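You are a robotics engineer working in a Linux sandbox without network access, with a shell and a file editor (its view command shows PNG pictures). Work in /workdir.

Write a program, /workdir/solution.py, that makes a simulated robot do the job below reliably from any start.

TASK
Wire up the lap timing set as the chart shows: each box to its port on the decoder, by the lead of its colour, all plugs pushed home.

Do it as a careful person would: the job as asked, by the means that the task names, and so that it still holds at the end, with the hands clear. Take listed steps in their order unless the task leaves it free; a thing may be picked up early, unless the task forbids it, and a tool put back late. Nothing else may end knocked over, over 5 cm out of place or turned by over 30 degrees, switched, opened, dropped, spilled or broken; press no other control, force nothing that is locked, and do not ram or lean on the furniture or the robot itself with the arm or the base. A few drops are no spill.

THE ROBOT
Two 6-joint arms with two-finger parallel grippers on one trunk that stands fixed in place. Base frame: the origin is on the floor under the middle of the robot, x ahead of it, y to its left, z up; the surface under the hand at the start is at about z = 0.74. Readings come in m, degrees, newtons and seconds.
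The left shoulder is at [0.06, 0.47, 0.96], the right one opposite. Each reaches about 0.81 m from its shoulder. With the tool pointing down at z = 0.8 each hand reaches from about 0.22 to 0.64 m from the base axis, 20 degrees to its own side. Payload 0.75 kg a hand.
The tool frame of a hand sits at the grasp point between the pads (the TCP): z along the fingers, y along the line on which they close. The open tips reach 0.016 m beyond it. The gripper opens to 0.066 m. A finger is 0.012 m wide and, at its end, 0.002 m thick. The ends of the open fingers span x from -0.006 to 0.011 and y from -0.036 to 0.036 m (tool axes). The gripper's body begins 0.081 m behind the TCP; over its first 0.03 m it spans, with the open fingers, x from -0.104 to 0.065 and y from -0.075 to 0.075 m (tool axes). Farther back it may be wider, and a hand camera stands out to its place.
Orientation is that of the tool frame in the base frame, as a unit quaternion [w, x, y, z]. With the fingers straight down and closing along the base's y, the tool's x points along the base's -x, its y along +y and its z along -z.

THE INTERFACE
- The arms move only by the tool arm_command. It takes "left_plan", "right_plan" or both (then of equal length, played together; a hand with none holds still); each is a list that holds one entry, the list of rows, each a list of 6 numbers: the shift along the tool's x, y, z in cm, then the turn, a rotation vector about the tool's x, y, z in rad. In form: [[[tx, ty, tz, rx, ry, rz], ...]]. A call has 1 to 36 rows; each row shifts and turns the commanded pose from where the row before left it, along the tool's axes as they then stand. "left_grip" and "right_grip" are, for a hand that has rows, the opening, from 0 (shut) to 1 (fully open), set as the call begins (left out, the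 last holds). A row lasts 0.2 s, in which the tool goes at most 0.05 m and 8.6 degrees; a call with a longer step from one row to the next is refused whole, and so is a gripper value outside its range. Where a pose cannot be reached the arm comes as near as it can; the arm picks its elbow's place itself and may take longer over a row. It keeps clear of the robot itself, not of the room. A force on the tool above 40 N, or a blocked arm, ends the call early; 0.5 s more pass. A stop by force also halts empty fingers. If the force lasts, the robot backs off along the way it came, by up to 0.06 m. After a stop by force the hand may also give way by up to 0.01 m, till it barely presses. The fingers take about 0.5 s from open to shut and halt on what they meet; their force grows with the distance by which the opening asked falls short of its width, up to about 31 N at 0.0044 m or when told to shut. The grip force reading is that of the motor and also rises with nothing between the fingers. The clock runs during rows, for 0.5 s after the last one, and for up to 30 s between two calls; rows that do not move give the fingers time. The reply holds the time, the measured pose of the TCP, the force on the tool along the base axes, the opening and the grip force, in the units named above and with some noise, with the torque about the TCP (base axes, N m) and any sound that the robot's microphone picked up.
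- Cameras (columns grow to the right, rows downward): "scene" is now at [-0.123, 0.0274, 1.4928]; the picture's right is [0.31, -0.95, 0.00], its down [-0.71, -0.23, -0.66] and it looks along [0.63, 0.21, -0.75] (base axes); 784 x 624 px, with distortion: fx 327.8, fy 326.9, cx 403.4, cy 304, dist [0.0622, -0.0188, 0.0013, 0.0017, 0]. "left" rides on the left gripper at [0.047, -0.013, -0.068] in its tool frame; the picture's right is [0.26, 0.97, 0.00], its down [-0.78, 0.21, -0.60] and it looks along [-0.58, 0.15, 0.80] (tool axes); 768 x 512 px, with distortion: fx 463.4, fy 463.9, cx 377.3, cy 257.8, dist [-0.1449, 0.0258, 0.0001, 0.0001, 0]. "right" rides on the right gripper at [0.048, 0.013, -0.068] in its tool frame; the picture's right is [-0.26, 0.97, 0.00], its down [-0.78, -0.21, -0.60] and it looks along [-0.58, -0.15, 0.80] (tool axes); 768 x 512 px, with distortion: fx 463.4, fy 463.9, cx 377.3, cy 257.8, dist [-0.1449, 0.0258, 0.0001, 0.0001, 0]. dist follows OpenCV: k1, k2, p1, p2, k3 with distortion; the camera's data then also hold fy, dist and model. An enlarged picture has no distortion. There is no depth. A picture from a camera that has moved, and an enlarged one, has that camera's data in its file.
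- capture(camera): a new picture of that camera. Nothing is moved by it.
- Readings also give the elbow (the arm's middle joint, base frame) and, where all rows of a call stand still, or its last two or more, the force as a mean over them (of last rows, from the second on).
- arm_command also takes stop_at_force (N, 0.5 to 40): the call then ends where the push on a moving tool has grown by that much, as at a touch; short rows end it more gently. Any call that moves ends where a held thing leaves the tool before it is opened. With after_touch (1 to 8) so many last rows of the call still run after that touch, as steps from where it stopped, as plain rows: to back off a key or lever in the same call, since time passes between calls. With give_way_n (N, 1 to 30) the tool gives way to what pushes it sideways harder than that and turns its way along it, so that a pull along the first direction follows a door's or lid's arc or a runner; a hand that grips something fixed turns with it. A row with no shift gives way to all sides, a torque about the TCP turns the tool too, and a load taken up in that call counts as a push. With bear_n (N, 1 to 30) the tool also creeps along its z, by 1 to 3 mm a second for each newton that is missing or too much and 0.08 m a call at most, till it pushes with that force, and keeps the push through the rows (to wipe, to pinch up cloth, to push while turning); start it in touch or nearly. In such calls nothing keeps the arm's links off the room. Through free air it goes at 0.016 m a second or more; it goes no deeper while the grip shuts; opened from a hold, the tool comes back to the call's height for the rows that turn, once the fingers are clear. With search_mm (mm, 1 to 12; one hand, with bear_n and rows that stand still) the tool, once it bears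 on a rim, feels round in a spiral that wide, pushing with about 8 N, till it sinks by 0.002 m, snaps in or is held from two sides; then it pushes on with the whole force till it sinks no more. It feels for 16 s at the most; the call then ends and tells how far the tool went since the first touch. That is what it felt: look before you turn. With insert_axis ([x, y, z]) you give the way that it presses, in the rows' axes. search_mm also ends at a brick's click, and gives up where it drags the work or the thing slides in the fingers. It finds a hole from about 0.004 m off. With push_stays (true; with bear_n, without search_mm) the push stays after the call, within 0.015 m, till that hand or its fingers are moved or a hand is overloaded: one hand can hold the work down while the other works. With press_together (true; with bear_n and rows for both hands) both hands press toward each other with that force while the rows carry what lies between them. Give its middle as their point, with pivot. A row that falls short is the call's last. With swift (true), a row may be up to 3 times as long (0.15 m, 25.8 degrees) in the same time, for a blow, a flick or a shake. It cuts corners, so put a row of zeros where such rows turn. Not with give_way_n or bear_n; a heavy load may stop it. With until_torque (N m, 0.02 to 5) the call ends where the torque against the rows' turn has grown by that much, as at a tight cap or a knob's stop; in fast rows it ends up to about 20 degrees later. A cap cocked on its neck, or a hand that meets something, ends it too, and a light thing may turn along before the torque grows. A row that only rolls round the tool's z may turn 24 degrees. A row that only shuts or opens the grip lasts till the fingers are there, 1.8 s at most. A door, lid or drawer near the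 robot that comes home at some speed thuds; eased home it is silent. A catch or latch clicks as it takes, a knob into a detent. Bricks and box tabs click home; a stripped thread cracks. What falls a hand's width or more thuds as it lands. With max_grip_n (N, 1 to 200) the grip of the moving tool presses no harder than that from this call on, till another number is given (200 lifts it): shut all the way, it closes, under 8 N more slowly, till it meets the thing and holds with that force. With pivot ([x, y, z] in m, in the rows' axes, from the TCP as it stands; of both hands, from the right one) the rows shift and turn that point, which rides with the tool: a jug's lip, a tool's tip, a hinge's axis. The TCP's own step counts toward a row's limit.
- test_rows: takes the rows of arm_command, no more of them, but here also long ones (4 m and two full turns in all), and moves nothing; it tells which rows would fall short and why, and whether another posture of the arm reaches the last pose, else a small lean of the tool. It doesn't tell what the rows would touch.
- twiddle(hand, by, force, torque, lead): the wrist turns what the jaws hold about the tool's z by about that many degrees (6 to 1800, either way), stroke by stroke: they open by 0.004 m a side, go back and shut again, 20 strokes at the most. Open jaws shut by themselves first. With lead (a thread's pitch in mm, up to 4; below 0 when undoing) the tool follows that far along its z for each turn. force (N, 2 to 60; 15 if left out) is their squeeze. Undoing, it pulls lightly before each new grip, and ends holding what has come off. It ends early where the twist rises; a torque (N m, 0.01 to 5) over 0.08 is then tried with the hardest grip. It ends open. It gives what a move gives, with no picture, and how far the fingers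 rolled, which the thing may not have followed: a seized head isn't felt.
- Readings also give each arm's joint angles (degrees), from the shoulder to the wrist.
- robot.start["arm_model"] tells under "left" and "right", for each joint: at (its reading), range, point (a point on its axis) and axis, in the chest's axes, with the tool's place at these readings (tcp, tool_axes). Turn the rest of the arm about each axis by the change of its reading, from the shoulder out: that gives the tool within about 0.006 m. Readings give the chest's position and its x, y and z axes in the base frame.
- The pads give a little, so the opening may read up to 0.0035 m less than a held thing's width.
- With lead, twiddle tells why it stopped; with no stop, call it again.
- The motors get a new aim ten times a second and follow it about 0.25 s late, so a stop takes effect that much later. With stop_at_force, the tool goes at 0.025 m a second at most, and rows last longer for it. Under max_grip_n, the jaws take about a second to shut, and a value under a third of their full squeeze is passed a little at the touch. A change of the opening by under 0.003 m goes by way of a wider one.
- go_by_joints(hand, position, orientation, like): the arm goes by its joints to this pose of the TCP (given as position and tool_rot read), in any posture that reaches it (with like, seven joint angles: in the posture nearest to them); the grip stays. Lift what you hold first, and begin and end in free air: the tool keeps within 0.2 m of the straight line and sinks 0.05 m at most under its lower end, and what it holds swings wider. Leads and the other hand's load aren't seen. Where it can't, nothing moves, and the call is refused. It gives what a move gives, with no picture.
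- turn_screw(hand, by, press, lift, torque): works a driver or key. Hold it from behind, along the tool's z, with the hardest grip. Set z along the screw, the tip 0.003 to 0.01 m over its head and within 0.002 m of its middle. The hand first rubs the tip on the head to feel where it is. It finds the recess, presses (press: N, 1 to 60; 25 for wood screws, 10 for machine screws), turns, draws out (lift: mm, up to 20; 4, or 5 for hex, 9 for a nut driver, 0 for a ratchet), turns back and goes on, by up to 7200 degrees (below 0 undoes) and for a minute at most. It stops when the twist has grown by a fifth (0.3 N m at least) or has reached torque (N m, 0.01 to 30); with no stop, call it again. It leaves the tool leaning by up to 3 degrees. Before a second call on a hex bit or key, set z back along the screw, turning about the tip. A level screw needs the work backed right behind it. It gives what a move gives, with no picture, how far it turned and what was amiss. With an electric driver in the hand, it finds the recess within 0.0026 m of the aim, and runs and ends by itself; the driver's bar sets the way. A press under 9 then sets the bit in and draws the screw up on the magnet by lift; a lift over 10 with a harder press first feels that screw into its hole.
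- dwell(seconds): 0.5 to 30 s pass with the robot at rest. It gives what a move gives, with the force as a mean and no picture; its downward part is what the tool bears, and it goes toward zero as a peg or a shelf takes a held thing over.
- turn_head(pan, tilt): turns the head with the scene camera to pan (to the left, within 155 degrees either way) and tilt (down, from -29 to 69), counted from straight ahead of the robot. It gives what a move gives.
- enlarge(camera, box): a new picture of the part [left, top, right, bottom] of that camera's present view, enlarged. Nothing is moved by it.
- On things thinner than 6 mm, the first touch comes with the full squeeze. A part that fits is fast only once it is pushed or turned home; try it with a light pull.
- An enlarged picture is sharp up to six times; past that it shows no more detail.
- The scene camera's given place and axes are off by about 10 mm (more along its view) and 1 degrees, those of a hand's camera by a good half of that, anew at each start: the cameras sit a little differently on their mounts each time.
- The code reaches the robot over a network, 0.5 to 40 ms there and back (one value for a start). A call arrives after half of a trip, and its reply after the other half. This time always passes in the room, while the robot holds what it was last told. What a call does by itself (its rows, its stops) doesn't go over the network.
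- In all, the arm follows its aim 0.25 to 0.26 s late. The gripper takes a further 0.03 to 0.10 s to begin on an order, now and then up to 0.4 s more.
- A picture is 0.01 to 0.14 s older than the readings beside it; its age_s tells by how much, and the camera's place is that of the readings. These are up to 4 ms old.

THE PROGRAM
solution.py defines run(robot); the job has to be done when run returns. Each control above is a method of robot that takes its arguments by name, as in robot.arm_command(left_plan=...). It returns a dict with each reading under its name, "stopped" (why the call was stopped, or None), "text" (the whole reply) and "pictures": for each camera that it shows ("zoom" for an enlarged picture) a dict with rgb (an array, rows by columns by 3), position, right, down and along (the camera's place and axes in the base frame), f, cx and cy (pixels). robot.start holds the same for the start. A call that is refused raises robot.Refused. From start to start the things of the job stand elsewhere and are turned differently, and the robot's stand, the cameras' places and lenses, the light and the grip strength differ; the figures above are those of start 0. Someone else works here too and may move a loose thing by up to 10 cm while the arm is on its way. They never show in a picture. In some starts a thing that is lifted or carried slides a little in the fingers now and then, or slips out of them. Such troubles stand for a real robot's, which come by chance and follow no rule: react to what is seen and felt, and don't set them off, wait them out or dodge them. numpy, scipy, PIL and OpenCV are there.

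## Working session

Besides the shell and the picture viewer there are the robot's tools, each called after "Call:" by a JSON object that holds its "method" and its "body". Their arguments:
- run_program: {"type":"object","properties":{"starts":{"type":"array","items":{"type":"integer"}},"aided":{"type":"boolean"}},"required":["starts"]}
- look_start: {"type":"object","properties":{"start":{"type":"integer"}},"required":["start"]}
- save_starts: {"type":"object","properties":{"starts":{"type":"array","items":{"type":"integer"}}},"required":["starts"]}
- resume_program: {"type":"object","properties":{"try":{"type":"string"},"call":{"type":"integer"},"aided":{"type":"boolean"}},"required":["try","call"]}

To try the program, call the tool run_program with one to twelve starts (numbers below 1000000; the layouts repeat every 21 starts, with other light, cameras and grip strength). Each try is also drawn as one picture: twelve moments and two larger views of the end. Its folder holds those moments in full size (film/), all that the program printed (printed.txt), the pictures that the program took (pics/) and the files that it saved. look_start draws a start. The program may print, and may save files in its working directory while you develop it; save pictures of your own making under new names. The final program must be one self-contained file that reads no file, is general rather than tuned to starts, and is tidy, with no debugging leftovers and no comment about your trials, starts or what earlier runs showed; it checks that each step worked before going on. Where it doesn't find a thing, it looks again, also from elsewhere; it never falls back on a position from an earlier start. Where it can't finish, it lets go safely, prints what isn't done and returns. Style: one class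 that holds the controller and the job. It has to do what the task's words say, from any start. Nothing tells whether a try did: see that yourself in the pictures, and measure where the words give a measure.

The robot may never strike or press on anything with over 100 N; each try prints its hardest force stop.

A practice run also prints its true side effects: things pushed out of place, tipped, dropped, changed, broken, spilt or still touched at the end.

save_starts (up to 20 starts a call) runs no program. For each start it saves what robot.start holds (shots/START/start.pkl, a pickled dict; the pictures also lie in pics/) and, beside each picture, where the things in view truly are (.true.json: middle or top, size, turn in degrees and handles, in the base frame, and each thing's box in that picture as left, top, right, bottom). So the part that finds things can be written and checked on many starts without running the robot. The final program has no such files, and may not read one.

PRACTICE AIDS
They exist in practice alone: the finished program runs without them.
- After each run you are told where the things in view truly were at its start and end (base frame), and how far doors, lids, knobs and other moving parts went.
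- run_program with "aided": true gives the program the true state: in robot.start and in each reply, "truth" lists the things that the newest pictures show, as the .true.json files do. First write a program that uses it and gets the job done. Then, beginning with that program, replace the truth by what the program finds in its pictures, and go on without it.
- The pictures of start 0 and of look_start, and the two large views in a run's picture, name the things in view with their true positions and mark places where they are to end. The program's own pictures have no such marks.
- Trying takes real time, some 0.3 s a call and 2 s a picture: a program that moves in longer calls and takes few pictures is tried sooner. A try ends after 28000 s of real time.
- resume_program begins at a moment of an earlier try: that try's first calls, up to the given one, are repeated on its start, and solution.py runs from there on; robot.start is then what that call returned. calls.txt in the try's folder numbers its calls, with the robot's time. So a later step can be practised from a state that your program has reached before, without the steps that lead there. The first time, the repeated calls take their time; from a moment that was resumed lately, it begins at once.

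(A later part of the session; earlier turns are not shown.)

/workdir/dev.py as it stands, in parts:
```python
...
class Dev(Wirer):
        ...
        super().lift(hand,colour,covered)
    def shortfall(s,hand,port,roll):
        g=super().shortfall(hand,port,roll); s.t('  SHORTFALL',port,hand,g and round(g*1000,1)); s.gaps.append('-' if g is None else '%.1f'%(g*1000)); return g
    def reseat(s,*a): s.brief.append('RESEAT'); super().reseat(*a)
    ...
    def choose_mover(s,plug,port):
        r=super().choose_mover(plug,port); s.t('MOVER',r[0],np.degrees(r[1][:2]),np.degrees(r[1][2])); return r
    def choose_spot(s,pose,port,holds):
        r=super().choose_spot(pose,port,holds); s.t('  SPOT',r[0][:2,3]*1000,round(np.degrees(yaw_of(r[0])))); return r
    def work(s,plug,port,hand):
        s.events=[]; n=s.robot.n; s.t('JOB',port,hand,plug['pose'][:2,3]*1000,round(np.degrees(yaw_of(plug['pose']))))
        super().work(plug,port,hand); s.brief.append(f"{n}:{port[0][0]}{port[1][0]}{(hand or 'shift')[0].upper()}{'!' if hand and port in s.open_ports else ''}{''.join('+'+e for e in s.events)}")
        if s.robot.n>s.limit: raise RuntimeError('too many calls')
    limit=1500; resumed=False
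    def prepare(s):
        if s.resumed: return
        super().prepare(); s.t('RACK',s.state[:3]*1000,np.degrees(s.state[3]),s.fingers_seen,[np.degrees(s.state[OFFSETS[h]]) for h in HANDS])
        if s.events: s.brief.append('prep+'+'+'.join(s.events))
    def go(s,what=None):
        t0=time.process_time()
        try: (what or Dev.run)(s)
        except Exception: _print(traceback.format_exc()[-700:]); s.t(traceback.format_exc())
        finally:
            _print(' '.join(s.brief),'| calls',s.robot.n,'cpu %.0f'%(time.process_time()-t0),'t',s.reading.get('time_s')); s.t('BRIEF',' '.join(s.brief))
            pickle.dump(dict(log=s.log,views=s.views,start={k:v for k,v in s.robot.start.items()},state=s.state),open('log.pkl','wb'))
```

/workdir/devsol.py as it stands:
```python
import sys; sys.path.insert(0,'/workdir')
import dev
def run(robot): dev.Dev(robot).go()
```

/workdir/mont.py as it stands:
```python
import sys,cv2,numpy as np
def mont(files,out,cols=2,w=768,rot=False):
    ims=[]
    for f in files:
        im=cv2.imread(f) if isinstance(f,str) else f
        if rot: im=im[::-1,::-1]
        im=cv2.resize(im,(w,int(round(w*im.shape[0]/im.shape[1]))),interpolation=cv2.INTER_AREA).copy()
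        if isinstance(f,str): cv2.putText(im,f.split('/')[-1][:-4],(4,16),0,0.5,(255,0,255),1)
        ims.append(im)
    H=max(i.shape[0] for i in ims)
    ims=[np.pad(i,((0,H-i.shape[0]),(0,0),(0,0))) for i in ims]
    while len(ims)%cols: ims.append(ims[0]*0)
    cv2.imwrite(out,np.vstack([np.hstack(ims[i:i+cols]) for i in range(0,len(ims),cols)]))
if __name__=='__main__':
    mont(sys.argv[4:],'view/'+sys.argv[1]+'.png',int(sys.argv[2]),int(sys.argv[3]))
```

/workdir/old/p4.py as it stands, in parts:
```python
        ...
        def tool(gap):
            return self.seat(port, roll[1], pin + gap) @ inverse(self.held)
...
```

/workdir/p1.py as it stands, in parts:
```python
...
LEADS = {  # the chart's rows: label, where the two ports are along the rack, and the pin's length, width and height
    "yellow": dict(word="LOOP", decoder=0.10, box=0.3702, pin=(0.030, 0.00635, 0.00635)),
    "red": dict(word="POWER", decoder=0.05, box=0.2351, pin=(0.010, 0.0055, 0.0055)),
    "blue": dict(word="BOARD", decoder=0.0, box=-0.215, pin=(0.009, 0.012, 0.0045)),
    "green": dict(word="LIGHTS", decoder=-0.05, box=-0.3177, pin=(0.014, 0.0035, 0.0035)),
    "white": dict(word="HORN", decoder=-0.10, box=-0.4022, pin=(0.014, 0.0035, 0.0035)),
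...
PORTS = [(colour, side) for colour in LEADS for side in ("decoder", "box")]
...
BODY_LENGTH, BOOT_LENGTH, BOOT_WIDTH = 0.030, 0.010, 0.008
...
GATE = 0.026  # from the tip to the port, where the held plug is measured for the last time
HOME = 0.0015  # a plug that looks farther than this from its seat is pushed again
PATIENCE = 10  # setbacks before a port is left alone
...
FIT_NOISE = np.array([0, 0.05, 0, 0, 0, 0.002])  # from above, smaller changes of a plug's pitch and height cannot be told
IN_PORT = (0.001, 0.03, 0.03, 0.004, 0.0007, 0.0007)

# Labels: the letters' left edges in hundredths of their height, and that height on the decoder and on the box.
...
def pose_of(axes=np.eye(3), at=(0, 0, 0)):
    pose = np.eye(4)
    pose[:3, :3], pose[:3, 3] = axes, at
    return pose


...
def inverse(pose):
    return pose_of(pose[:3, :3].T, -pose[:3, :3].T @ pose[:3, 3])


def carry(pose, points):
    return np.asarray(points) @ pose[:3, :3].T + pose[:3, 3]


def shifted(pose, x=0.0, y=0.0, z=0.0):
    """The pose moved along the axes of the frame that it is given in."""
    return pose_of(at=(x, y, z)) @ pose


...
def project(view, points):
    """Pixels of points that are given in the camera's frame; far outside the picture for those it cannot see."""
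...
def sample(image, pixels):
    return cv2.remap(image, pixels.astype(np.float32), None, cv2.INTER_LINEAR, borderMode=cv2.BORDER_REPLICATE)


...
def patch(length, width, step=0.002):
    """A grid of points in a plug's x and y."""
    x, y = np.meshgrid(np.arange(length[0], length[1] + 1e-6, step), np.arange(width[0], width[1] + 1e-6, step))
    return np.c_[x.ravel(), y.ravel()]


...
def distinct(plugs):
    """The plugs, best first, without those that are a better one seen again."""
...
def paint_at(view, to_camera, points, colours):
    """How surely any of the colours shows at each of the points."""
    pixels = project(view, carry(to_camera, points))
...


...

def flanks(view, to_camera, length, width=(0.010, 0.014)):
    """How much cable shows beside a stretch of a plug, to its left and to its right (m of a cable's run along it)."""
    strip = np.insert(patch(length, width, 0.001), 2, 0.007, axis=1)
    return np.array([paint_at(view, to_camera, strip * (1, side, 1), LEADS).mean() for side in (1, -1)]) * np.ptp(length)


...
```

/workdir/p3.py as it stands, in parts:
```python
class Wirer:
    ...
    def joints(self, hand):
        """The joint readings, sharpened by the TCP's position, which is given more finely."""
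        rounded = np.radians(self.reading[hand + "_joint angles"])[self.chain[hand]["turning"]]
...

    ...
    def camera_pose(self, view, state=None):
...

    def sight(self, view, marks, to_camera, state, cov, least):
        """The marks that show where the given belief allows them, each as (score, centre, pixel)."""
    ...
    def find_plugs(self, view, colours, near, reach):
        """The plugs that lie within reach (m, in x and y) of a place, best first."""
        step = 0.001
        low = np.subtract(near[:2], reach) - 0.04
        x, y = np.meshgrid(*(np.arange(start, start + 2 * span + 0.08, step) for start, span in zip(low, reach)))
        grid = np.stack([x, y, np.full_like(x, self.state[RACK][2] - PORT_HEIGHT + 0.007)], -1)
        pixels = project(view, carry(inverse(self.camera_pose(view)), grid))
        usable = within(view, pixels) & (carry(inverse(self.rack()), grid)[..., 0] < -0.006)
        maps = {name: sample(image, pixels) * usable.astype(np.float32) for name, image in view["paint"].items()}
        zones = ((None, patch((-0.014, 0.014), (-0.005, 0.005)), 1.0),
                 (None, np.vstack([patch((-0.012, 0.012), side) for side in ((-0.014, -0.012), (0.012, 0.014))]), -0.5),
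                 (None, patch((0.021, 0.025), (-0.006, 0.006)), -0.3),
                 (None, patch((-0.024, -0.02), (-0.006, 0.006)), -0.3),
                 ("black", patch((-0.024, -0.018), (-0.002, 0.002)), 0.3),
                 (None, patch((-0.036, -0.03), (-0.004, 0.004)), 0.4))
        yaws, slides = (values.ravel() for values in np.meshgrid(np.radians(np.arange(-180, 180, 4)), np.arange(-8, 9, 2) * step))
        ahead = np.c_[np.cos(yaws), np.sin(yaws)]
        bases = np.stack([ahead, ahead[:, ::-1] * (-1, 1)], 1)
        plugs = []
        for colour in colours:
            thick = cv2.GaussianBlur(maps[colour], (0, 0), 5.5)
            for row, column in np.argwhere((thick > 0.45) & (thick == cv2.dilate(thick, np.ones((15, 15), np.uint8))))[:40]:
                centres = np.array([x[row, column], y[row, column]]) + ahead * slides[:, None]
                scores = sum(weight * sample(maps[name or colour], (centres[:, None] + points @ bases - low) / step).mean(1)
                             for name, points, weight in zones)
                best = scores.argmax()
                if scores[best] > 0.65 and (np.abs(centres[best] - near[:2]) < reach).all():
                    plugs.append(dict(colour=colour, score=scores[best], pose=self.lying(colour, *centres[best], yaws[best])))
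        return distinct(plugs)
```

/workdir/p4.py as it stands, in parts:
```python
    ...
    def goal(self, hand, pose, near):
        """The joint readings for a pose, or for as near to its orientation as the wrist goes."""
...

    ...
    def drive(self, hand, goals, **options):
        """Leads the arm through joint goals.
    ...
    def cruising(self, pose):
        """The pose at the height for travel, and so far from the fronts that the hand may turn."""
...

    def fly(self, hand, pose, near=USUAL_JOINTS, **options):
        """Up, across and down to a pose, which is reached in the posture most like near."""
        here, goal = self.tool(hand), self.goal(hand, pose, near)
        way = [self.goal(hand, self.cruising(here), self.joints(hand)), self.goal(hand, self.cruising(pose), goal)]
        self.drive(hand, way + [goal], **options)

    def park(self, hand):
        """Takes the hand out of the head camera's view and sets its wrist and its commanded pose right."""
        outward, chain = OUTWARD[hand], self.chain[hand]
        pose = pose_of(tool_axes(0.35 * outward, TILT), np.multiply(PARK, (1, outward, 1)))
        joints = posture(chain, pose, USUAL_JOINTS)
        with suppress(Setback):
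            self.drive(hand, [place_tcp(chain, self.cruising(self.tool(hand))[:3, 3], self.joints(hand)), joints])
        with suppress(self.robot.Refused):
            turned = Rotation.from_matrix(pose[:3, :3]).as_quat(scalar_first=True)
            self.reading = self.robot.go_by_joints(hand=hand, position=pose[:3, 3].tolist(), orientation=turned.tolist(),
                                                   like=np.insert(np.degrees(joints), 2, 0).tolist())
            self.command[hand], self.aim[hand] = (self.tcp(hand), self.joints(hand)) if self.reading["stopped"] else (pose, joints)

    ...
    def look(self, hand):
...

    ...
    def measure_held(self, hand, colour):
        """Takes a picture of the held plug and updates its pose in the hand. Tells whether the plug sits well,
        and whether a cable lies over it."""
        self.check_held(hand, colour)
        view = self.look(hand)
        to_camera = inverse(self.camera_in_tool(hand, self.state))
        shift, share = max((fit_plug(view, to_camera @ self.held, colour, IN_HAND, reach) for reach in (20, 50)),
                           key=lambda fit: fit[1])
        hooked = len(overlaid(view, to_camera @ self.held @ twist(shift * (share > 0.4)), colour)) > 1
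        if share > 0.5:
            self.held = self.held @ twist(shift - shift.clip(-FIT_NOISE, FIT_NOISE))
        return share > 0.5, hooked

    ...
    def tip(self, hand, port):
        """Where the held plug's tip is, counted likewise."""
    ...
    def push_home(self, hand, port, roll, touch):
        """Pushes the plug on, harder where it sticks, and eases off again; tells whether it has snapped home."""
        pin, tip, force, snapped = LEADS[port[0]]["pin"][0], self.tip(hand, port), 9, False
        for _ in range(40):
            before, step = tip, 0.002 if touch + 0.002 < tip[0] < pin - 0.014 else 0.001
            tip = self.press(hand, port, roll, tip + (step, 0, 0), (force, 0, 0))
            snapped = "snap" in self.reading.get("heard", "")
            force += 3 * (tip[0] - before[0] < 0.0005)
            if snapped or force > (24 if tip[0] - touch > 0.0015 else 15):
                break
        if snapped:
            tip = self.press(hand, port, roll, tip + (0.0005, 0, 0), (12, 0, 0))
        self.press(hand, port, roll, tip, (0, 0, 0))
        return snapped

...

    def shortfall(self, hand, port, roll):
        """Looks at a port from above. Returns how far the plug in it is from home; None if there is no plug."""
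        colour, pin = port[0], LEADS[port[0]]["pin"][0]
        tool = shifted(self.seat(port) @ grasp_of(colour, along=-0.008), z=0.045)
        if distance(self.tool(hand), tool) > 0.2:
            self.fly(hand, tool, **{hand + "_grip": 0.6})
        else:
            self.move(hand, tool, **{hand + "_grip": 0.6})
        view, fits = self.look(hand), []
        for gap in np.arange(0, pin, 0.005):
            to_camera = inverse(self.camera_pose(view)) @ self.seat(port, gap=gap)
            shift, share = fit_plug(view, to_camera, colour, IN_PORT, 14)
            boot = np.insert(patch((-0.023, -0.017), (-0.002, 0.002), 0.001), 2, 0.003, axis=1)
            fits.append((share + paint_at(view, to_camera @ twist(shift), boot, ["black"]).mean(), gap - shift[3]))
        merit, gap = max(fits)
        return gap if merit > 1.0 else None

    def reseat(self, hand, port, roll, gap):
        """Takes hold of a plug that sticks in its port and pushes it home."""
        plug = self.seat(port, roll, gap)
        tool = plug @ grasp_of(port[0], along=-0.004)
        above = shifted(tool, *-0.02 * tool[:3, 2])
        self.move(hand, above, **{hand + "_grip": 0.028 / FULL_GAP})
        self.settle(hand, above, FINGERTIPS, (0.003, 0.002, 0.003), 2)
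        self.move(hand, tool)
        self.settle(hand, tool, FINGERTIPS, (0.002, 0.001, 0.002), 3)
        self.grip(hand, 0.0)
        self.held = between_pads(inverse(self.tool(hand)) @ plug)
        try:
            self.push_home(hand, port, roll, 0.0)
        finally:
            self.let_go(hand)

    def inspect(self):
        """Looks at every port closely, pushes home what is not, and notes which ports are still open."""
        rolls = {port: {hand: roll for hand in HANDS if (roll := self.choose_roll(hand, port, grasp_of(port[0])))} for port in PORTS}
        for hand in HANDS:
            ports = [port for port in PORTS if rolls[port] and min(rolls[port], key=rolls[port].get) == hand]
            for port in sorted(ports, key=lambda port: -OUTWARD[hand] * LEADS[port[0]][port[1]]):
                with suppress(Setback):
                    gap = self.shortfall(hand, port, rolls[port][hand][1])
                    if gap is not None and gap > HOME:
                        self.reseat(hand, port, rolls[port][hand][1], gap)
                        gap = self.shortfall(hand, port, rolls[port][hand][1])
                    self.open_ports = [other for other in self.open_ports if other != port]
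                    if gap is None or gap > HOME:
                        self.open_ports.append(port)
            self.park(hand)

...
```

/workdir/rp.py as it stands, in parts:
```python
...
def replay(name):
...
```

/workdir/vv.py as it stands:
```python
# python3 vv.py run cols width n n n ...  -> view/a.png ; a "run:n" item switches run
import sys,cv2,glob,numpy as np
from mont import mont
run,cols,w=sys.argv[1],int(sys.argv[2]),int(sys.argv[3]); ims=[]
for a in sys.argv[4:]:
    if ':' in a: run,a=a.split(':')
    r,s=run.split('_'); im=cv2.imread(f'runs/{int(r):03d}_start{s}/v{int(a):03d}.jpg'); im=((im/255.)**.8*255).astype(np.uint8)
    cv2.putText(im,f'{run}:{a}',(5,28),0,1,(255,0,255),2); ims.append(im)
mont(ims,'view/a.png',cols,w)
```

```bash
cd /workdir; sed -n '/^182 JOB/,/^221 JOB/p' runs/016_start0/trace.txt | cut -c1-170 | grep -v "look marks" | tail -32; sed -n '/^322 SURVEY/,/^429 /p' runs/016_start0/trace.txt | cut -c1-170 | grep -v "look marks\|press" | head -90
```

```text
190   grip 0.0 0.0123
191     drive r [ 441 -180  842] err [ 1.1  1.4 -3. ] rot 0.5 q [ 46  22 115 112 -22 102] dq [-0.8  0.6  1.1] F [-1.4, -0.7, -9.6] 
192   held sitting,hooked (np.True_, False) [ 0.   0.  -1.2] [ 1. -0.  0.] gap 0.0123 TRUTH err [ 3.3 -1.  -0.4] yaw 9 tilt 90
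193     drive r [469  -2 802] err [-1.1  0.8 -1.8] rot 0.6 q [ 58  53  64 137 -48  86] dq [ 0.8 -0.5 -0.9] F [-11.9, -18.4, 5.4] 
194   held sitting,hooked (np.True_, False) [-0.   0.  -0.1] [ 0. -0.  0.] gap 0.0123 TRUTH err [ 2.5 -1.  -0.8] yaw 0 tilt 90
195     drive r [486  -3 790] err [-2.7 -3.6 -2. ] rot 0.8 q [ 57  55  62 137 -47  86] dq [ 0.5 -0.  -0.1] F [-12.2, -17.7, 5.1] 
196     drive r [490  -3 791] err [-1.1 -0.3 -1.3] rot 0.2 q [ 56  56  61 137 -47  85] dq [-0.1  0.2  0.5] F [-13.5, -18.6, 5.4] 
197     drive r [492  -4 790] err [-0.3  0.9 -0.4] rot 0.4 q [ 56  56  60 137 -47  85] dq [-0.2  0.3  0.6] F [-13.6, -20.2, 5.0] 
198       press [ 0.  -1.2  0.3] (3, 0, 0) -> [ 0.9 -0.9 -0. ] F [-14.1, -18.0, 4.1]
199       press [1.9 0.3 0.3] (6, 1.8, 0) -> [ 2.7  0.  -0.3] F [-16.4, -19.6, 3.8]
199   FEEL h 0.3 roll 0 0.9
200       press [ 3.7  0.  -0.3] (9, 0, 0) -> [ 4.8  0.1 -0.4] F [-18.2, -17.4, 4.5]
201       press [ 5.8  0.1 -0.4] (np.int64(9), 0, 0) -> [ 8.2  0.2 -0.4] F [-21.5, -21.0, 2.9]
202       press [ 9.2  0.2 -0.4] (np.int64(9), 0, 0) -> [12.2  0.2 -0.4] F [-10.8, -4.3, 5.1]
203     TROUBLE stopped in row 3 (right hand): the force on the tool passed its limit at 40 N (the readings are from after the stop); the commanded pose is now the measur
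203     heard snap
203       press [13.2  0.2 -0.4] (np.int64(9), 0, 0) -> [13.7  0.1 -0.6] F [-4.1, -3.2, 2.5]
204       press [14.2  0.1 -0.6] (12, 0, 0) -> [13.5  0.4 -0.5] F [12.6, 32.1, -13.8]
205       press [13.5  0.4 -0.5] (0, 0, 0) -> [13.6  0.3 -0.5] F [3.7, 9.9, -5.6]
205   PUSH True [13.6  0.3 -0.5]
206   grip 0.027 0.0275
207     drive r [493   0 825] err [ 3.5  3.3 15.4] rot 1.8 q [ 56  52  60 139 -48  82] dq [-0.   0.6 -0.2] F [15.0, 21.4, -6.7] 
208     drive r [ 340 -470 1000] err [-1.  -1.5  9.9] rot 2.7 q [ 14 -37 142 150 -42  51] dq [ 2.6  1.1 -2.5] F [9.7, 5.9, 3.7] 
212 SURVEY [24, 11, 10] r(383,428,20|1.4) r(396,365,12|1.4) y(476,198,-12|1.4) b(394,-115,0|0.9) b(413,-131,-24|1.0)
212 JOB ('blue', 'box') right [ 413.8 -131.4] -24
213     drive r [ 405 -127  836] err [-10.6   1.3  -8.9] rot 2.1 q [ 60  35  94 134 -58 114] dq [ 0.7 -0.5 -0.6] F [-5.1, -8.7, 4.4] 
214 PRINT blue lead, box end: the plug is not where it was seen
215   grip 0.027 0.0275
216     drive r [ 377 -117  860] err [-0.9  5.6 -0.4] rot 0.6 q [ 63  31  92 137 -62 112] dq [ 0.1  0.1 -0. ] F [-1.4, -2.8, -8.6] 
217     drive r [ 340 -470 1000] err [ 0.  -0.2  9.8] rot 1.5 q [ 16 -36 141 147 -44  54] dq [ 0.2 -0.7  0.1] F [10.9, 5.4, 5.2] 
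221 SURVEY [24, 10, 10] r(383,427,16|1.4) r(396,365,12|1.4) y(476,198,-12|1.4) b(394,-115,0|0.9) b(413,-131,-24|1.0)
221 JOB ('red', 'decoder') left [396.  365.4] 12
322 SURVEY [20, 5, 9] b(395,-116,0|0.9) b(414,-132,-24|1.0)
322 JOB ('blue', 'decoder') left [ 395.  -116.3] 0
323     drive l [ 383 -117  843] err [  1.8   4.6 -14. ] rot 1.2 q [ 68  54  56 144 -41  58] dq [-0.2  0.   0.3] F [-3.4, 10.9, 4.0] 
324   spot [ 394.9 -115.2  744.5] yaw 1 pitch 1 TRUTH err [ 3.4 -2.2 -1.5] yaw 1 tilt 90
325     drive l [ 383 -116  793] err [-0.2  0.9 -2.3] rot 0.4 q [ 68  58  56 140 -38  63] dq [ 0.4 -0.2 -0.1] F [-5.1, 13.3, 6.2] 
326   spot [ 394.7 -115.   744.3] yaw 1 pitch -0 TRUTH err [ 3.2 -2.  -1.7] yaw 1 tilt 90
327     drive l [ 376 -116  771] err [ 0.2 -2.   3.9] rot 0.5 q [ 69  60  56 138 -36  66] dq [ 0.6 -0.5 -0.2] F [0.8, -1.2, 5.0] 
328     drive l [ 377 -118  773] err [-0.7 -0.1 -0.4] rot 0.2 q [ 69  60  57 138 -36  67] dq [ 0.3 -0.1 -0. ] F [2.0, -5.9, 4.1] 
329     drive l [ 377 -117  772] err [ 0.5  0.3 -0.9] rot 0.3 q [ 68  60  57 138 -36  67] dq [ 0.2 -0.   0.1] F [5.6, -18.7, -5.9] 
330     drive l [ 376 -116  757] err [ 0.2 -2.   6.6] rot 0.8 q [ 68  61  57 136 -35  68] dq [-0.1  0.3  0.4] F [-1.2, 3.7, 5.9] 
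331     drive l [ 376 -115  758] err [-0.7 -3.8  2.3] rot 0.7 q [ 69  62  56 136 -35  69] dq [-0.4  0.1  0.6] F [-7.2, 22.0, 9.6] 
332     drive l [ 376 -116  757] err [-0.6 -2.3  1.4] rot 0.5 q [ 69  62  56 136 -35  68] dq [-0.5  0.1  0.4] F [3.6, -9.6, 4.9] 
333   grip 0.0 0.015
333   COVERED
334     drive l [ 348 -102  848] err [ 3.1  2.  -8.7] rot 0.9 q [ 70  48  67 138 -39  67] dq [-0.4 -0.3  0.5] F [1.5, 2.0, -10.0] 
335   held sitting,hooked (np.True_, True) [ 0.  -2.3  0.5] [ 5.7 -0.1 -0. ] gap 0.015 TRUTH err [ 3.5 -2.4 -1.4] yaw -29 tilt 93
336     TROUBLE stopped in row 6 (left hand): the force on the tool passed its limit at 40 N (the readings are from after the stop); the commanded pose is now the measure
336     heard thud
336     drive l [281 -62 877] err [57.3 -9.4 -7.5] rot 13.1 q [ 69  44  63 156 -54  51] dq [ 23.1 -14.6 -27.1] F [-4.0, 7.6, 2.1] stopped in row 6 (left hand): the force 
336 PRINT blue lead, decoder end: the left arm: stopped in row 6 (left hand): the force on the tool passed its limit at 40 N (the readings are from after the stop); the c
337   grip 0.027 0.0271
338     drive l [327 -67 906] err [ 4.1 -0.2  5.9] rot 1.3 q [ 70  39  65 155 -56  51] dq [-0.7  0.9  0.5] F [5.2, -14.7, -4.5] 
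339     drive l [ 340  470 1000] err [-2.1 -1.5  3.8] rot 2.8 q [ 15 -37 143 148 -42  55] dq [0.3 1.5 1. ] F [10.5, -6.2, 3.3] 
343 SURVEY [20, 5, 8] b(356,-85,-20|1.4) b(412,-212,-28|1.0)
343 JOB ('blue', 'box') right [ 412.9 -212.5] -28
344     drive r [ 403 -207  836] err [-3.5 -6.8 -6. ] rot 1.7 q [ 53  26 110 130 -52 120] dq [ 0.9 -0.2 -0.8] F [-2.3, -3.7, 4.9] 
345   spot [ 410.8 -212.9  744. ] yaw -32 pitch 1 TRUTH err [ 3.4 -1.6 -2. ] yaw -32 tilt 90
346     drive r [ 401 -207  786] err [-1.4  0.8 -1.8] rot 0.4 q [ 54  34 107 128 -50 129] dq [ 0.4  0.2 -0.2] F [-7.1, -11.6, 4.7] 
347   spot [ 411.5 -212.1  743. ] yaw -33 pitch 2 TRUTH err [ 4.  -0.9 -3. ] yaw -32 tilt 90
348     drive r [ 397 -204  765] err [-0.3 -2.  -1.1] rot 0.6 q [ 55  37 106 127 -50 132] dq [ 0.6  0.1 -0.7] F [-7.8, -9.5, 6.9] 
349     drive r [ 398 -204  766] err [-0.6  1.1 -0.5] rot 0.4 q [ 55  37 106 127 -50 132] dq [ 0.4  0.1 -0.5] F [-1.5, -3.6, -7.9] 
350     drive r [ 396 -204  751] err [-0.6  2.3  1.4] rot 0.2 q [ 55  39 106 126 -49 135] dq [ 0.1 -0.1 -0. ] F [-2.6, -5.3, 6.8] 
351   grip 0.0 0.0154
352     drive r [ 396 -199  841] err [ 0.1 -0.5 -2.9] rot 0.6 q [ 55  27 106 133 -56 122] dq [ 0.5  0.3 -0.2] F [2.0, 1.7, -8.5] 
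353   held sitting,hooked (np.True_, True) [0.  0.  0.7] [ 6.4  1.  -1. ] gap 0.0154 TRUTH err [ 4.2 -1.  -1.8] yaw -31 tilt 90
354     TROUBLE stopped in row 9 (right hand): the force on the tool passed its limit at 40 N (the readings are from after the stop); the commanded pose is now the measur
354     drive r [ 328 -157  870] err [ 42.4 -37.9  -4.6] rot 19.0 q [ 50  21 103 158 -59 101] dq [ 19.    6.6 -22.8] F [8.9, -0.5, -0.5] stopped in row 9 (right hand): th
354 PRINT blue lead, box end: the right arm: stopped in row 9 (right hand): the force on the tool passed its limit at 40 N (the readings are from after the stop); the com
354   SPOT [ 463.6 -180.6] 0
355     drive r [ 398 -183  785] err [-6.8  7.1  4.5] rot 1.0 q [ 54  28 119 105 -31 126] dq [ 1.8  0.1 -0.5] F [0.8, -0.7, 4.7] 
356     drive r [ 438 -183  763] err [-8.7  3.6 -2.8] rot 1.4 q [ 49  35 112 102 -28 125] dq [ 2.3  0.2 -0.4] F [-9.3, -7.9, 7.1] 
357     drive r [ 440 -182  758] err [-4.6  0.5 -2.6] rot 1.4 q [ 49  36 112 100 -28 127] dq [ 2.   0.5 -0.7] F [-7.2, -8.3, 6.8] 
358   grip 0.027 0.0271
359     drive r [ 418 -180  789] err [-4.1  4.7  1.2] rot 1.6 q [ 51  29 115 108 -29 123] dq [1.  0.6 0.6] F [8.3, 9.1, -10.3] 
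360     drive r [ 340 -470 1000] err [-2.6  0.5  0.7] rot 1.8 q [ 15 -36 142 148 -43  54] dq [1.4 0.2 0.1] F [5.3, 1.7, -7.4] 
364 SURVEY [19, 5, 10] b(373,-83,8|1.1) b(464,-179,-4|1.4)
364 JOB ('blue', 'box') right [ 464.  -179.3] -4
365     drive r [ 454 -179  838] err [ -0.3 -10.3 -19.7] rot 2.7 q [ 47  28 108 121 -34 104] dq [ 0.2 -0.2  0.2] F [-5.2, -5.4, 5.4] 
366   spot [ 461.5 -178.4  743.2] yaw -2 pitch 0 TRUTH err [ 4.  -1.4 -2.8] yaw -2 tilt 90
367     drive r [ 451 -179  787] err [-0.1 -2.1 -9.2] rot 1.2 q [ 47  34 109 109 -29 116] dq [ 0.8 -0.2 -0.6] F [0.8, 0.0, 5.4] 
368   spot [ 461.8 -178.6  743.9] yaw -2 pitch 1 TRUTH err [ 4.3 -1.6 -2.1] yaw -2 tilt 90
369     drive r [ 451 -180  766] err [-0.9 -2.  -3.2] rot 0.8 q [ 47  36 109 105 -29 121] dq [ 1.  -0.  -1.1] F [2.2, 2.4, 4.6] 
370     drive r [ 452 -179  767] err [-1.4 -0.7 -3.2] rot 0.3 q [ 48  36 109 104 -29 122] dq [-0.1 -0.   0.2] F [-2.8, -3.8, -4.5] 
371     drive r [ 451 -181  752] err [ 1.2  0.9 -0.9] rot 0.4 q [ 48  38 109 100 -28 126] dq [-0.4 -0.2  0.7] F [-7.0, -8.1, 6.4] 
372   grip 0.0 0.015
373     drive r [ 454 -177  841] err [-2.2 -2.5 -5.6] rot 0.6 q [ 48  26 109 120 -32 104] dq [-0.5  0.2  1. ] F [-1.6, -1.6, -9.1] 
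374   held sitting,hooked (np.True_, False) [0.  0.  1.3] [0.  0.4 0. ] gap 0.015 TRUTH err [ 3.3 -1.1 -1.1] yaw -1 tilt 90
375     drive r [ 475 -168  803] err [ 2.8 -0.1  7.1] rot 1.1 q [ 46  32 104 115 -30 107] dq [-0.8  0.   0.9] F [-9.7, -8.2, 4.8] 
376   held sitting,hooked (np.True_, False) [ 0.   0.  -0.3] [-0.1 -0.   0. ] gap 0.015 TRUTH err [ 3.4 -1.2 -1.8] yaw 0 tilt 91
377     drive r [ 492 -169  792] err [2.1 0.7 0.8] rot 0.8 q [ 44  36 101 114 -29 107] dq [-0.6  0.1  1.1] F [-10.3, -8.3, 5.8] 
378     drive r [ 497 -170  791] err [1.4 2.2 0.7] rot 0.6 q [ 44  37 100 115 -28 105] dq [0.  0.  0.4] F [-9.9, -10.5, 4.5] 
381   FEEL h 0.3 roll 0 -0.4
387     heard snap
389   PUSH True [ 8.9  1.2 -0.4]
390   grip 0.027 0.0268
391     drive r [ 493 -164  825] err [-0.1  0.5 -9.1] rot 0.5 q [ 45  33 100 121 -31  99] dq [-0.3  0.2  0.6] F [11.7, 11.0, -7.9] 
392     drive r [ 340 -470 1000] err [-2.6  1.7  7.2] rot 1.4 q [ 16 -36 142 147 -44  54] dq [ 0.1 -0.6  0.5] F [12.6, 1.2, 2.8] 
396 SURVEY [17, 5, 7] b(377,-78,32|1.2)
396 JOB ('blue', 'decoder') left [377.4 -78.1] 32
397     drive l [365 -84 842] err [-4.8 -6.1 -1.4] rot 0.5 q [ 72  55  53 137 -59  83] dq [ 0.1 -0.4 -0.2] F [-5.5, 20.9, 2.6] 
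398   spot [376.2 -79.1 740.4] yaw 27 pitch -4 TRUTH err [ 3.8 -1.3 -5.5] yaw 27 tilt 90
399     drive l [364 -84 792] err [4.  0.2 6.1] rot 0.8 q [ 71  56  60 133 -50  85] dq [-0.1 -0.2  0.1] F [0.0, -5.9, 4.7] 
400   spot [376.1 -79.6 743.3] yaw 27 pitch -2 TRUTH err [ 3.6 -1.9 -2.7] yaw 27 tilt 90
401     drive l [363 -85 771] err [ 0.9 -0.1  1.1] rot 0.3 q [ 71  59  59 132 -49  87] dq [ 0.  -0.4 -0.1] F [-4.7, 14.4, 6.3] 
402     drive l [363 -85 756] err [0.8 0.  2.4] rot 0.4 q [ 71  61  59 131 -48  88] dq [-0.3 -0.1  0.4] F [-4.4, 12.5, 7.3] 
403     drive l [363 -85 756] err [-0.  -0.5 -0.1] rot 0.3 q [ 72  61  58 131 -48  88] dq [-0.4 -0.1  0.4] F [-6.1, 23.5, 7.4] 
404   grip 0.0 0.015
404   COVERED
405     drive l [363 -85 845] err [-0.3  1.4 -8. ] rot 0.7 q [ 72  52  60 136 -53  81] dq [-0.2  0.5  0.1] F [-1.1, 2.7, -8.7] 
406   held sitting,hooked (np.True_, True) [-0.   0.   1.8] [ 6.9 -0.   0. ] gap 0.015 TRUTH err [ 3.6 -2.6 -0.6] yaw -10 tilt 89
407     drive l [283 -70 877] err [0.9 0.6 3.1] rot 0.5 q [ 79  41  72 135 -57  89] dq [-0.1 -0.1  0.3] F [4.8, -23.2, -4.2] 
408   held sitting,hooked (np.True_, False) [-0.   0.  -0.1] [-0.  0.  0.] gap 0.015 TRUTH err [ 3.6 -2.2 -0.6] yaw -10 tilt 90
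409     drive l [465  42 806] err [ 3.2 -2.1  3.7] rot 1.0 q [ 57  45  80 126 -40  92] dq [-0.7  0.4  0.8] F [-1.0, 0.9, 3.5] 
410   held sitting,hooked (np.True_, False) [-0.  -0.3  0.1] [ 0. -0.  0.] gap 0.015 TRUTH err [ 3.2 -2.2 -1.1] yaw 0 tilt 90
411     drive l [481  43 795] err [0.4 1.2 0.8] rot 0.3 q [ 55  48  77 127 -40  89] dq [-0.4 -0.2  0.5] F [-11.1, 14.0, 5.8] 
412     drive l [484  42 794] err [ 0.7 -1.   1.2] rot 0.3 q [ 55  48  76 128 -40  88] dq [-0.2 -0.2  0.3] F [-11.4, 15.2, 3.6] 
413     drive l [487  42 795] err [0.  1.  0.6] rot 0.3 q [ 55  48  76 128 -40  88] dq [-0.4 -0.1  0.6] F [-9.9, 12.7, 5.2] 
415   FEEL h 0.3 roll 0 -0.3
423     heard snap
425   PUSH True [8.2 0.7 0.7]
```

```bash
cd /workdir; python3 vv.py 16_0 3 520 214 326 335 347 353 366 400 406 408
```

```text
(no output)
```

View /workdir/view/a.png

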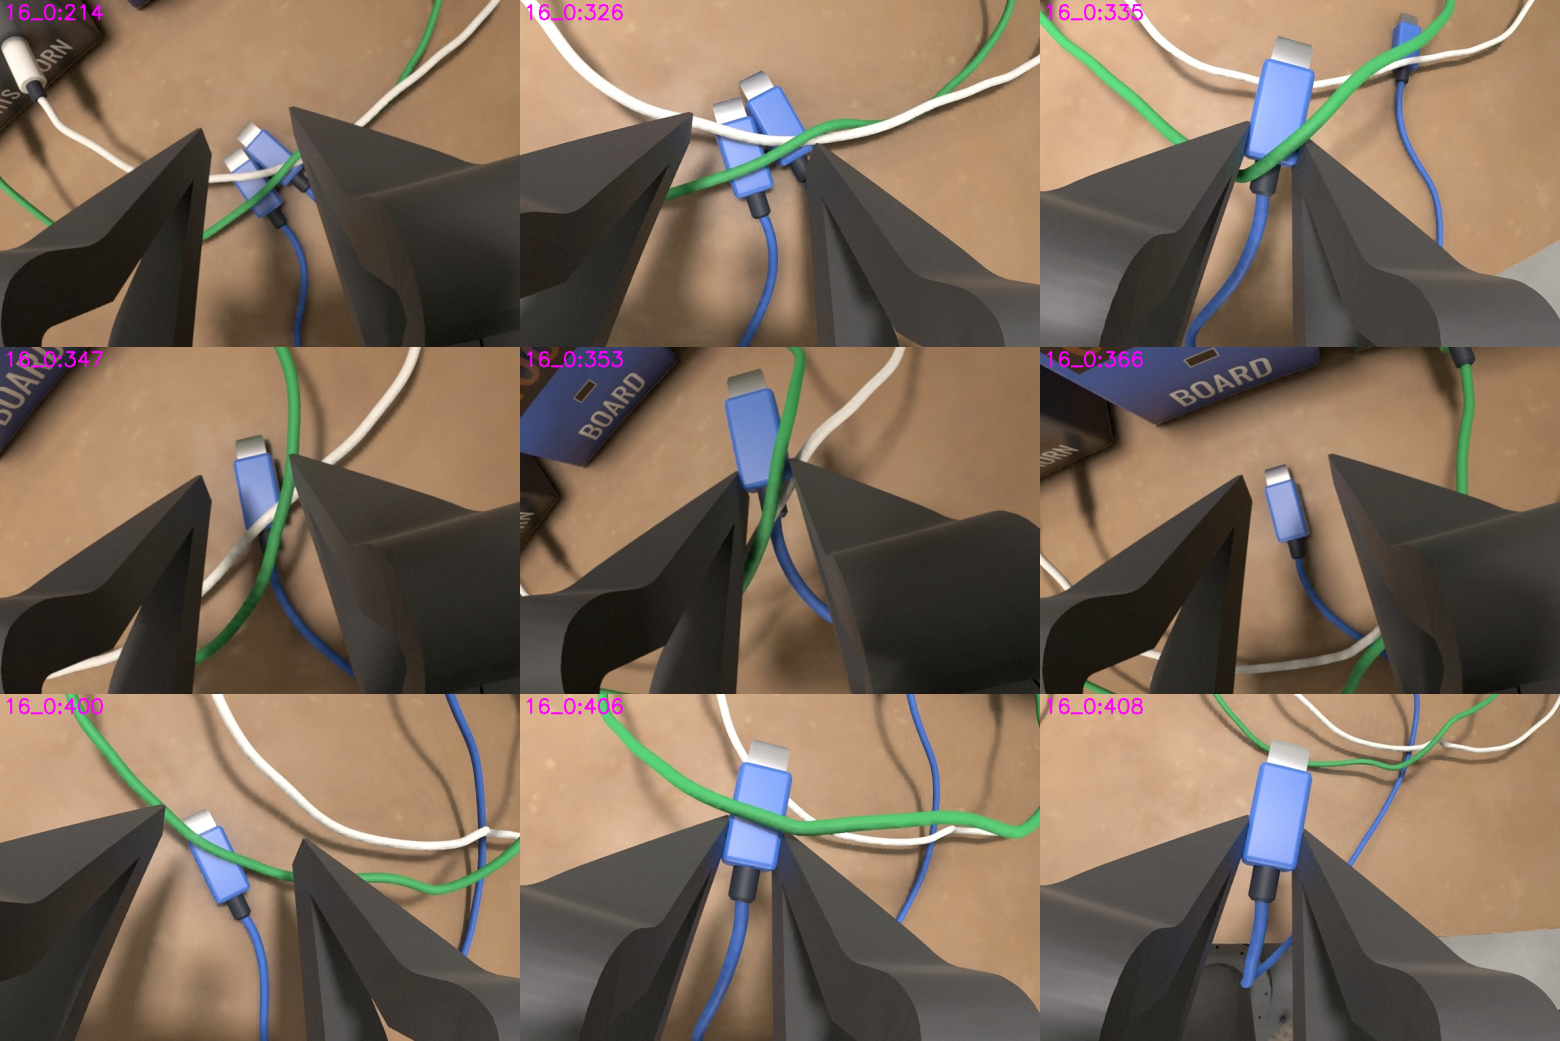

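```bash
cd /workdir; python3 - <<'EOF'
s=open('p4.py').read()
a=s.index("        view, fits = self.look(hand), []\n"); b=s.index("    def reseat(")
s=s[:a]+'''        view = self.look(hand)
        seat = inverse(self.camera_pose(view)) @ self.seat(port)
        merit, gap = max((shoulder(view, seat @ pose_of(at=(-gap, aside, 0)), colour), gap)
                         for gap in np.arange(-0.002, pin, 0.00025) for aside in (-0.001, 0, 0.001))
        return gap if merit > 0.9 else None

'''+s[b:]
old=s[s.index('        here, goal = self.tool(hand), self.goal(hand, pose, near)\n'):s.index("    def park(")]
new='''        goal = self.goal(hand, pose, near)
        for last in (False, False, True):
            rise = self.goal(hand, self.cruising(self.tool(hand)), self.joints(hand))
            try:
                return self.drive(hand, [rise, self.goal(hand, self.cruising(pose), goal), goal], **options)
            except Setback:
                if last or self.reading["stopped"]:
                    raise

'''
s=s.replace(old,new)
open('p4.py','w').write(s)
s=open('p1.py').read()
s=s.replace('''def flanks(view''','''def shoulder(view, to_camera, colour):
    """How clearly a plug's coloured body and its dark boot show where they should meet."""
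    body, boot = (np.insert(patch(length, (-0.002, 0.002), 0.0005), 2, BOOT_WIDTH / 2, axis=1)
                  for length in ((-0.0148, -0.006), (-0.024, -0.0152)))
    light, dark = (sample(view["grey"], project(view, carry(to_camera, points))[None]).mean() for points in (body, boot))
    return paint_at(view, to_camera, body * (1, 2, 1), [colour]).mean() * np.clip(1.5 * (light - dark), 0, None) ** 0.5


def flanks(view''')
open('p1.py','w').write(s)
EOF
cat > k7.py <<'EOF'
from rp import *
import re,sys
for name in sys.argv[1:]:
    w,V=replay(name); r_,s_=name.split('_')
    L=[l for l in open(f'runs/{int(r_):03d}_start{s_}/trace.txt') if 'SHORTFALL' in l][:10]
    for l in L:
        n=int(l.split()[0]); port=eval(re.search(r"\(.*\)",l).group(0)); colour=port[0]; view=V(n,True); pin=LEADS[colour]['pin'][0]
        out=[]; t=time.time()
        for c,dy in [(colour,0),(colour,.022),(colour,-.022)]+[(c,0) for c in LEADS if c!=colour]:
            seat = inverse(w.camera_pose(view)) @ shifted(w.seat(port),y=dy)
            merit, gap = max((shoulder(view, seat @ pose_of(at=(-gap, aside, 0)), c), gap) for gap in np.arange(-0.002, pin, 0.00025) for aside in (-0.001, 0, 0.001))
            out.append('%.2f'%merit+(' gap %.2f |'%(gap*1000) if not out else ''))
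        print(n,port,*out,'%.1f'%(time.time()-t))
EOF
python3 k7.py 16_0 16_1
```

```text
431 ('yellow', 'box') 1.12 gap 0.00 | 0.00 0.00 0.00 0.06 0.00 0.00 1.1
433 ('red', 'box') 0.85 gap 0.00 | 0.00 0.00 0.00 0.05 0.00 0.00 0.7
435 ('yellow', 'decoder') 0.93 gap 0.00 | 0.00 0.00 0.00 0.04 0.00 0.00 2.1
437 ('red', 'decoder') 0.85 gap 0.50 | 0.00 0.00 0.00 0.04 0.00 0.00 0.5
439 ('blue', 'decoder') 1.16 gap -0.25 | 0.00 0.00 0.00 0.00 0.00 0.07 0.4
443 ('white', 'box') 1.59 gap 1.25 | 0.00 0.00 0.00 0.00 0.21 0.00 0.6
445 ('green', 'box') 1.17 gap 1.25 | 0.00 0.00 0.00 0.00 0.06 0.00 0.6
447 ('blue', 'box') 1.29 gap -0.25 | 0.00 0.00 0.00 0.00 0.00 0.00 0.4
449 ('white', 'decoder') 1.40 gap 0.25 | 0.00 0.00 0.00 0.00 0.14 0.00 0.6
451 ('green', 'decoder') 1.16 gap 0.50 | 0.00 0.00 0.00 0.00 0.06 0.00 0.6
398 ('yellow', 'box') 1.23 gap -0.25 | 0.00 0.00 0.00 0.08 0.00 0.00 1.1
400 ('red', 'box') 1.10 gap -0.50 | 0.00 0.00 0.00 0.07 0.00 0.00 0.4
402 ('yellow', 'decoder') 1.19 gap 0.00 | 0.00 0.00 0.00 0.07 0.00 0.00 0.9
406 ('white', 'box') 1.51 gap 0.00 | 0.00 0.00 0.00 0.00 0.23 0.00 0.4
408 ('green', 'box') 1.16 gap -0.25 | 0.00 0.00 0.00 0.00 0.05 0.00 0.4
410 ('blue', 'box') 1.29 gap -0.50 | 0.00 0.00 0.00 0.00 0.00 0.00 0.3
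412 ('white', 'decoder') 1.43 gap 0.75 | 0.00 0.00 0.00 0.00 0.28 0.00 0.4
414 ('green', 'decoder') 1.16 gap -0.25 | 0.00 0.00 0.00 0.00 0.07 0.00 0.7
416 ('blue', 'decoder') 1.13 gap -0.25 | 0.00 0.00 0.00 0.00 0.00 0.01 0.4
418 ('red', 'decoder') 1.09 gap 0.50 | 0.00 0.00 0.00 0.04 0.00 0.00 0.4
```

```bash
cd /workdir; python3 - <<'EOF'
s=open('p4.py').read()
s=s.replace("return gap if merit > 0.9 else None","return gap if merit > 0.5 else None")
s=s.replace("""                    if gap is None or gap > HOME:
                        self.open_ports""","""                    if gap is None or gap > 2 * HOME:
                        self.open_ports""")
s=s.replace("def shortfall(self, hand, port, roll):","def shortfall(self, hand, port):").replace("self.shortfall(hand, port, rolls[port][hand][1])","self.shortfall(hand, port)")
open('p4.py','w').write(s)
s=open('p1.py').read()
s=s.replace("HOME = 0.0015  # a plug that looks farther than this from its seat is pushed again","HOME = 0.0009  # a plug that looks farther than this from its seat is pushed again")
s=s.replace("IN_PORT = (0.001, 0.03, 0.03, 0.004, 0.0007, 0.0007)\n","")
open('p1.py','w').write(s)
s=open('p3.py').read()
s=s.replace("""        return distinct(plugs)
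""","""        return distinct(plug for plug in plugs if not self.is_seated(view, plug))

    def is_seated(self, view, plug):
        \"\"\"Whether what seems to lie on the table is a plug in its port, on the same line of sight.\"\"\"
        eye = self.camera_pose(view)[:3, 3]
        ray = (plug["pose"][:3, 3] - eye) / np.linalg.norm(plug["pose"][:3, 3] - eye)
        return any(np.linalg.norm(np.cross(self.seat(port)[:3, 3] - eye, ray)) < 0.012
                   for port in PORTS if port[0] == plug["colour"] and port not in self.open_ports)
""")
open('p3.py','w').write(s)
s=open('dev.py').read()
s=s.replace("def shortfall(s,hand,port,roll):\n        g=super().shortfall(hand,port,roll)","def shortfall(s,hand,port):\n        g=super().shortfall(hand,port)")
open('dev.py','w').write(s)
EOF
cat > solution.py <<'EOF'
import sys; sys.path.insert(0,'/workdir')
import dev
def run(robot): dev.Dev(robot,resume=('016_start0',429)).go()
EOF
ls runs/016_start0/snap*; grep -n "429\|430" runs/016_start0/calls.txt | cut -c1-150 | head
```

```text
runs/016_start0/snap008.pkl
runs/016_start0/snap041.pkl
runs/016_start0/snap069.pkl
runs/016_start0/snap1000.pkl
runs/016_start0/snap1031.pkl
runs/016_start0/snap1062.pkl
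runs/016_start0/snap1093.pkl
runs/016_start0/snap111.pkl
runs/016_start0/snap1124.pkl
runs/016_start0/snap141.pkl
runs/016_start0/snap149.pkl
runs/016_start0/snap179.pkl
runs/016_start0/snap209.pkl
runs/016_start0/snap218.pkl
runs/016_start0/snap248.pkl
runs/016_start0/snap276.pkl
runs/016_start0/snap319.pkl
runs/016_start0/snap340.pkl
runs/016_start0/snap361.pkl
runs/016_start0/snap393.pkl
runs/016_start0/snap429.pkl
runs/016_start0/snap453.pkl
runs/016_start0/snap484.pkl
runs/016_start0/snap515.pkl
runs/016_start0/snap546.pkl
runs/016_start0/snap576.pkl
runs/016_start0/snap607.pkl
runs/016_start0/snap638.pkl
runs/016_start0/snap669.pkl
runs/016_start0/snap700.pkl
runs/016_start0/snap731.pkl
runs/016_start0/snap762.pkl
runs/016_start0/snap793.pkl
runs/016_start0/snap823.pkl
runs/016_start0/snap854.pkl
runs/016_start0/snap884.pkl
runs/016_start0/snap915.pkl
runs/016_start0/snap939.pkl
runs/016_start0/snap969.pkl
350:350 429.9 s arm_command
429:429 525.3 s go_by_joints
430:430 528.8 s arm_command
1045:1045 1430.7 s arm_command
1046:1046 1430.7 s capture
```

Call:
{"method": "resume_program", "body": {"try": "016_start0", "call": 429, "aided": true}}

```text
start 0: the program ran to its end; ended at 597 s after 63 calls; force stops 9, the hardest at 48 N; side effects: none; picture: runs/017_start0/film.png
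truly, at the start (base frame, m): yellow lead middle [0.354, 0.204, 0.743]; yellow plug middle [0.48, 0.197, 0.747], turned -108.0 degrees; yellow plug middle [0.46, 0.136, 0.747], turned -108.0 degrees; red lead middle [0.273, 0.373, 0.742]; red plug middle [0.376, 0.428, 0.747], turned -78.0 degrees; red plug middle [0.389, 0.366, 0.747], turned -78.0 degrees; blue lead middle [0.282, -0.127, 0.743]; blue plug middle [0.383, -0.069, 0.746], turned -76.0 degrees; blue plug middle [0.399, -0.131, 0.746], turned -77.0 degrees; green lead middle [0.342, -0.228, 0.743]; green plug middle [0.449, -0.177, 0.747], turned -79.0 degrees; green plug middle [0.46, -0.239, 0.747], turned -80.0 degrees; white lead middle [0.344, 0.011, 0.743]; white plug middle [0.444, 0.075, 0.747], turned -73.0 degrees; white plug middle [0.462, 0.014, 0.747], turned -73.0 degrees
truly, at the end (base frame, m): yellow lead middle [0.416, 0.284, 0.763]; yellow plug middle [0.525, 0.42, 0.785], turned -90.0 degrees; yellow plug middle [0.525, 0.15, 0.785], turned -90.0 degrees; red lead middle [0.407, 0.193, 0.759]; red plug middle [0.515, 0.285, 0.785], turned -90.0 degrees; red plug middle [0.514, 0.1, 0.784], turned -90.0 degrees; blue lead middle [0.41, -0.062, 0.759]; blue plug middle [0.514, 0.05, 0.786], turned -90.0 degrees; blue plug middle [0.514, -0.165, 0.785], turned -91.0 degrees; green lead middle [0.413, -0.13, 0.771]; green plug middle [0.516, 0.0, 0.785], turned -89.0 degrees; green plug middle [0.517, -0.268, 0.784], turned -90.0 degrees; white lead middle [0.421, -0.197, 0.77]; white plug middle [0.517, -0.05, 0.785], turned -89.0 degrees; white plug middle [0.517, -0.352, 0.785], turned -90.0 degrees
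RESEAT RESEAT 429:gaps[0.3 0.0 0.0 0.5 -0.2 1.3 0.0 1.0 0.3 -0.2 0.5 0.7]+stop+stop+stop+miss+stop+stop+stop+miss | calls 492 cpu 6 t 597.0
```

```bash
cd /workdir; python3 - <<'EOF'
s=open('p4.py').read()
s=s.replace("if snapped or force > (24 if tip[0] - touch > 0.0015 else 15):","if snapped or force > (24 if touch + 0.0015 < tip[0] < pin - 0.002 else 15):")
open('p4.py','w').write(s)
EOF
sed -i 's/limit=1500/limit=900/' dev.py; cp devsol.py solution.py
```

```text
(no output)
```

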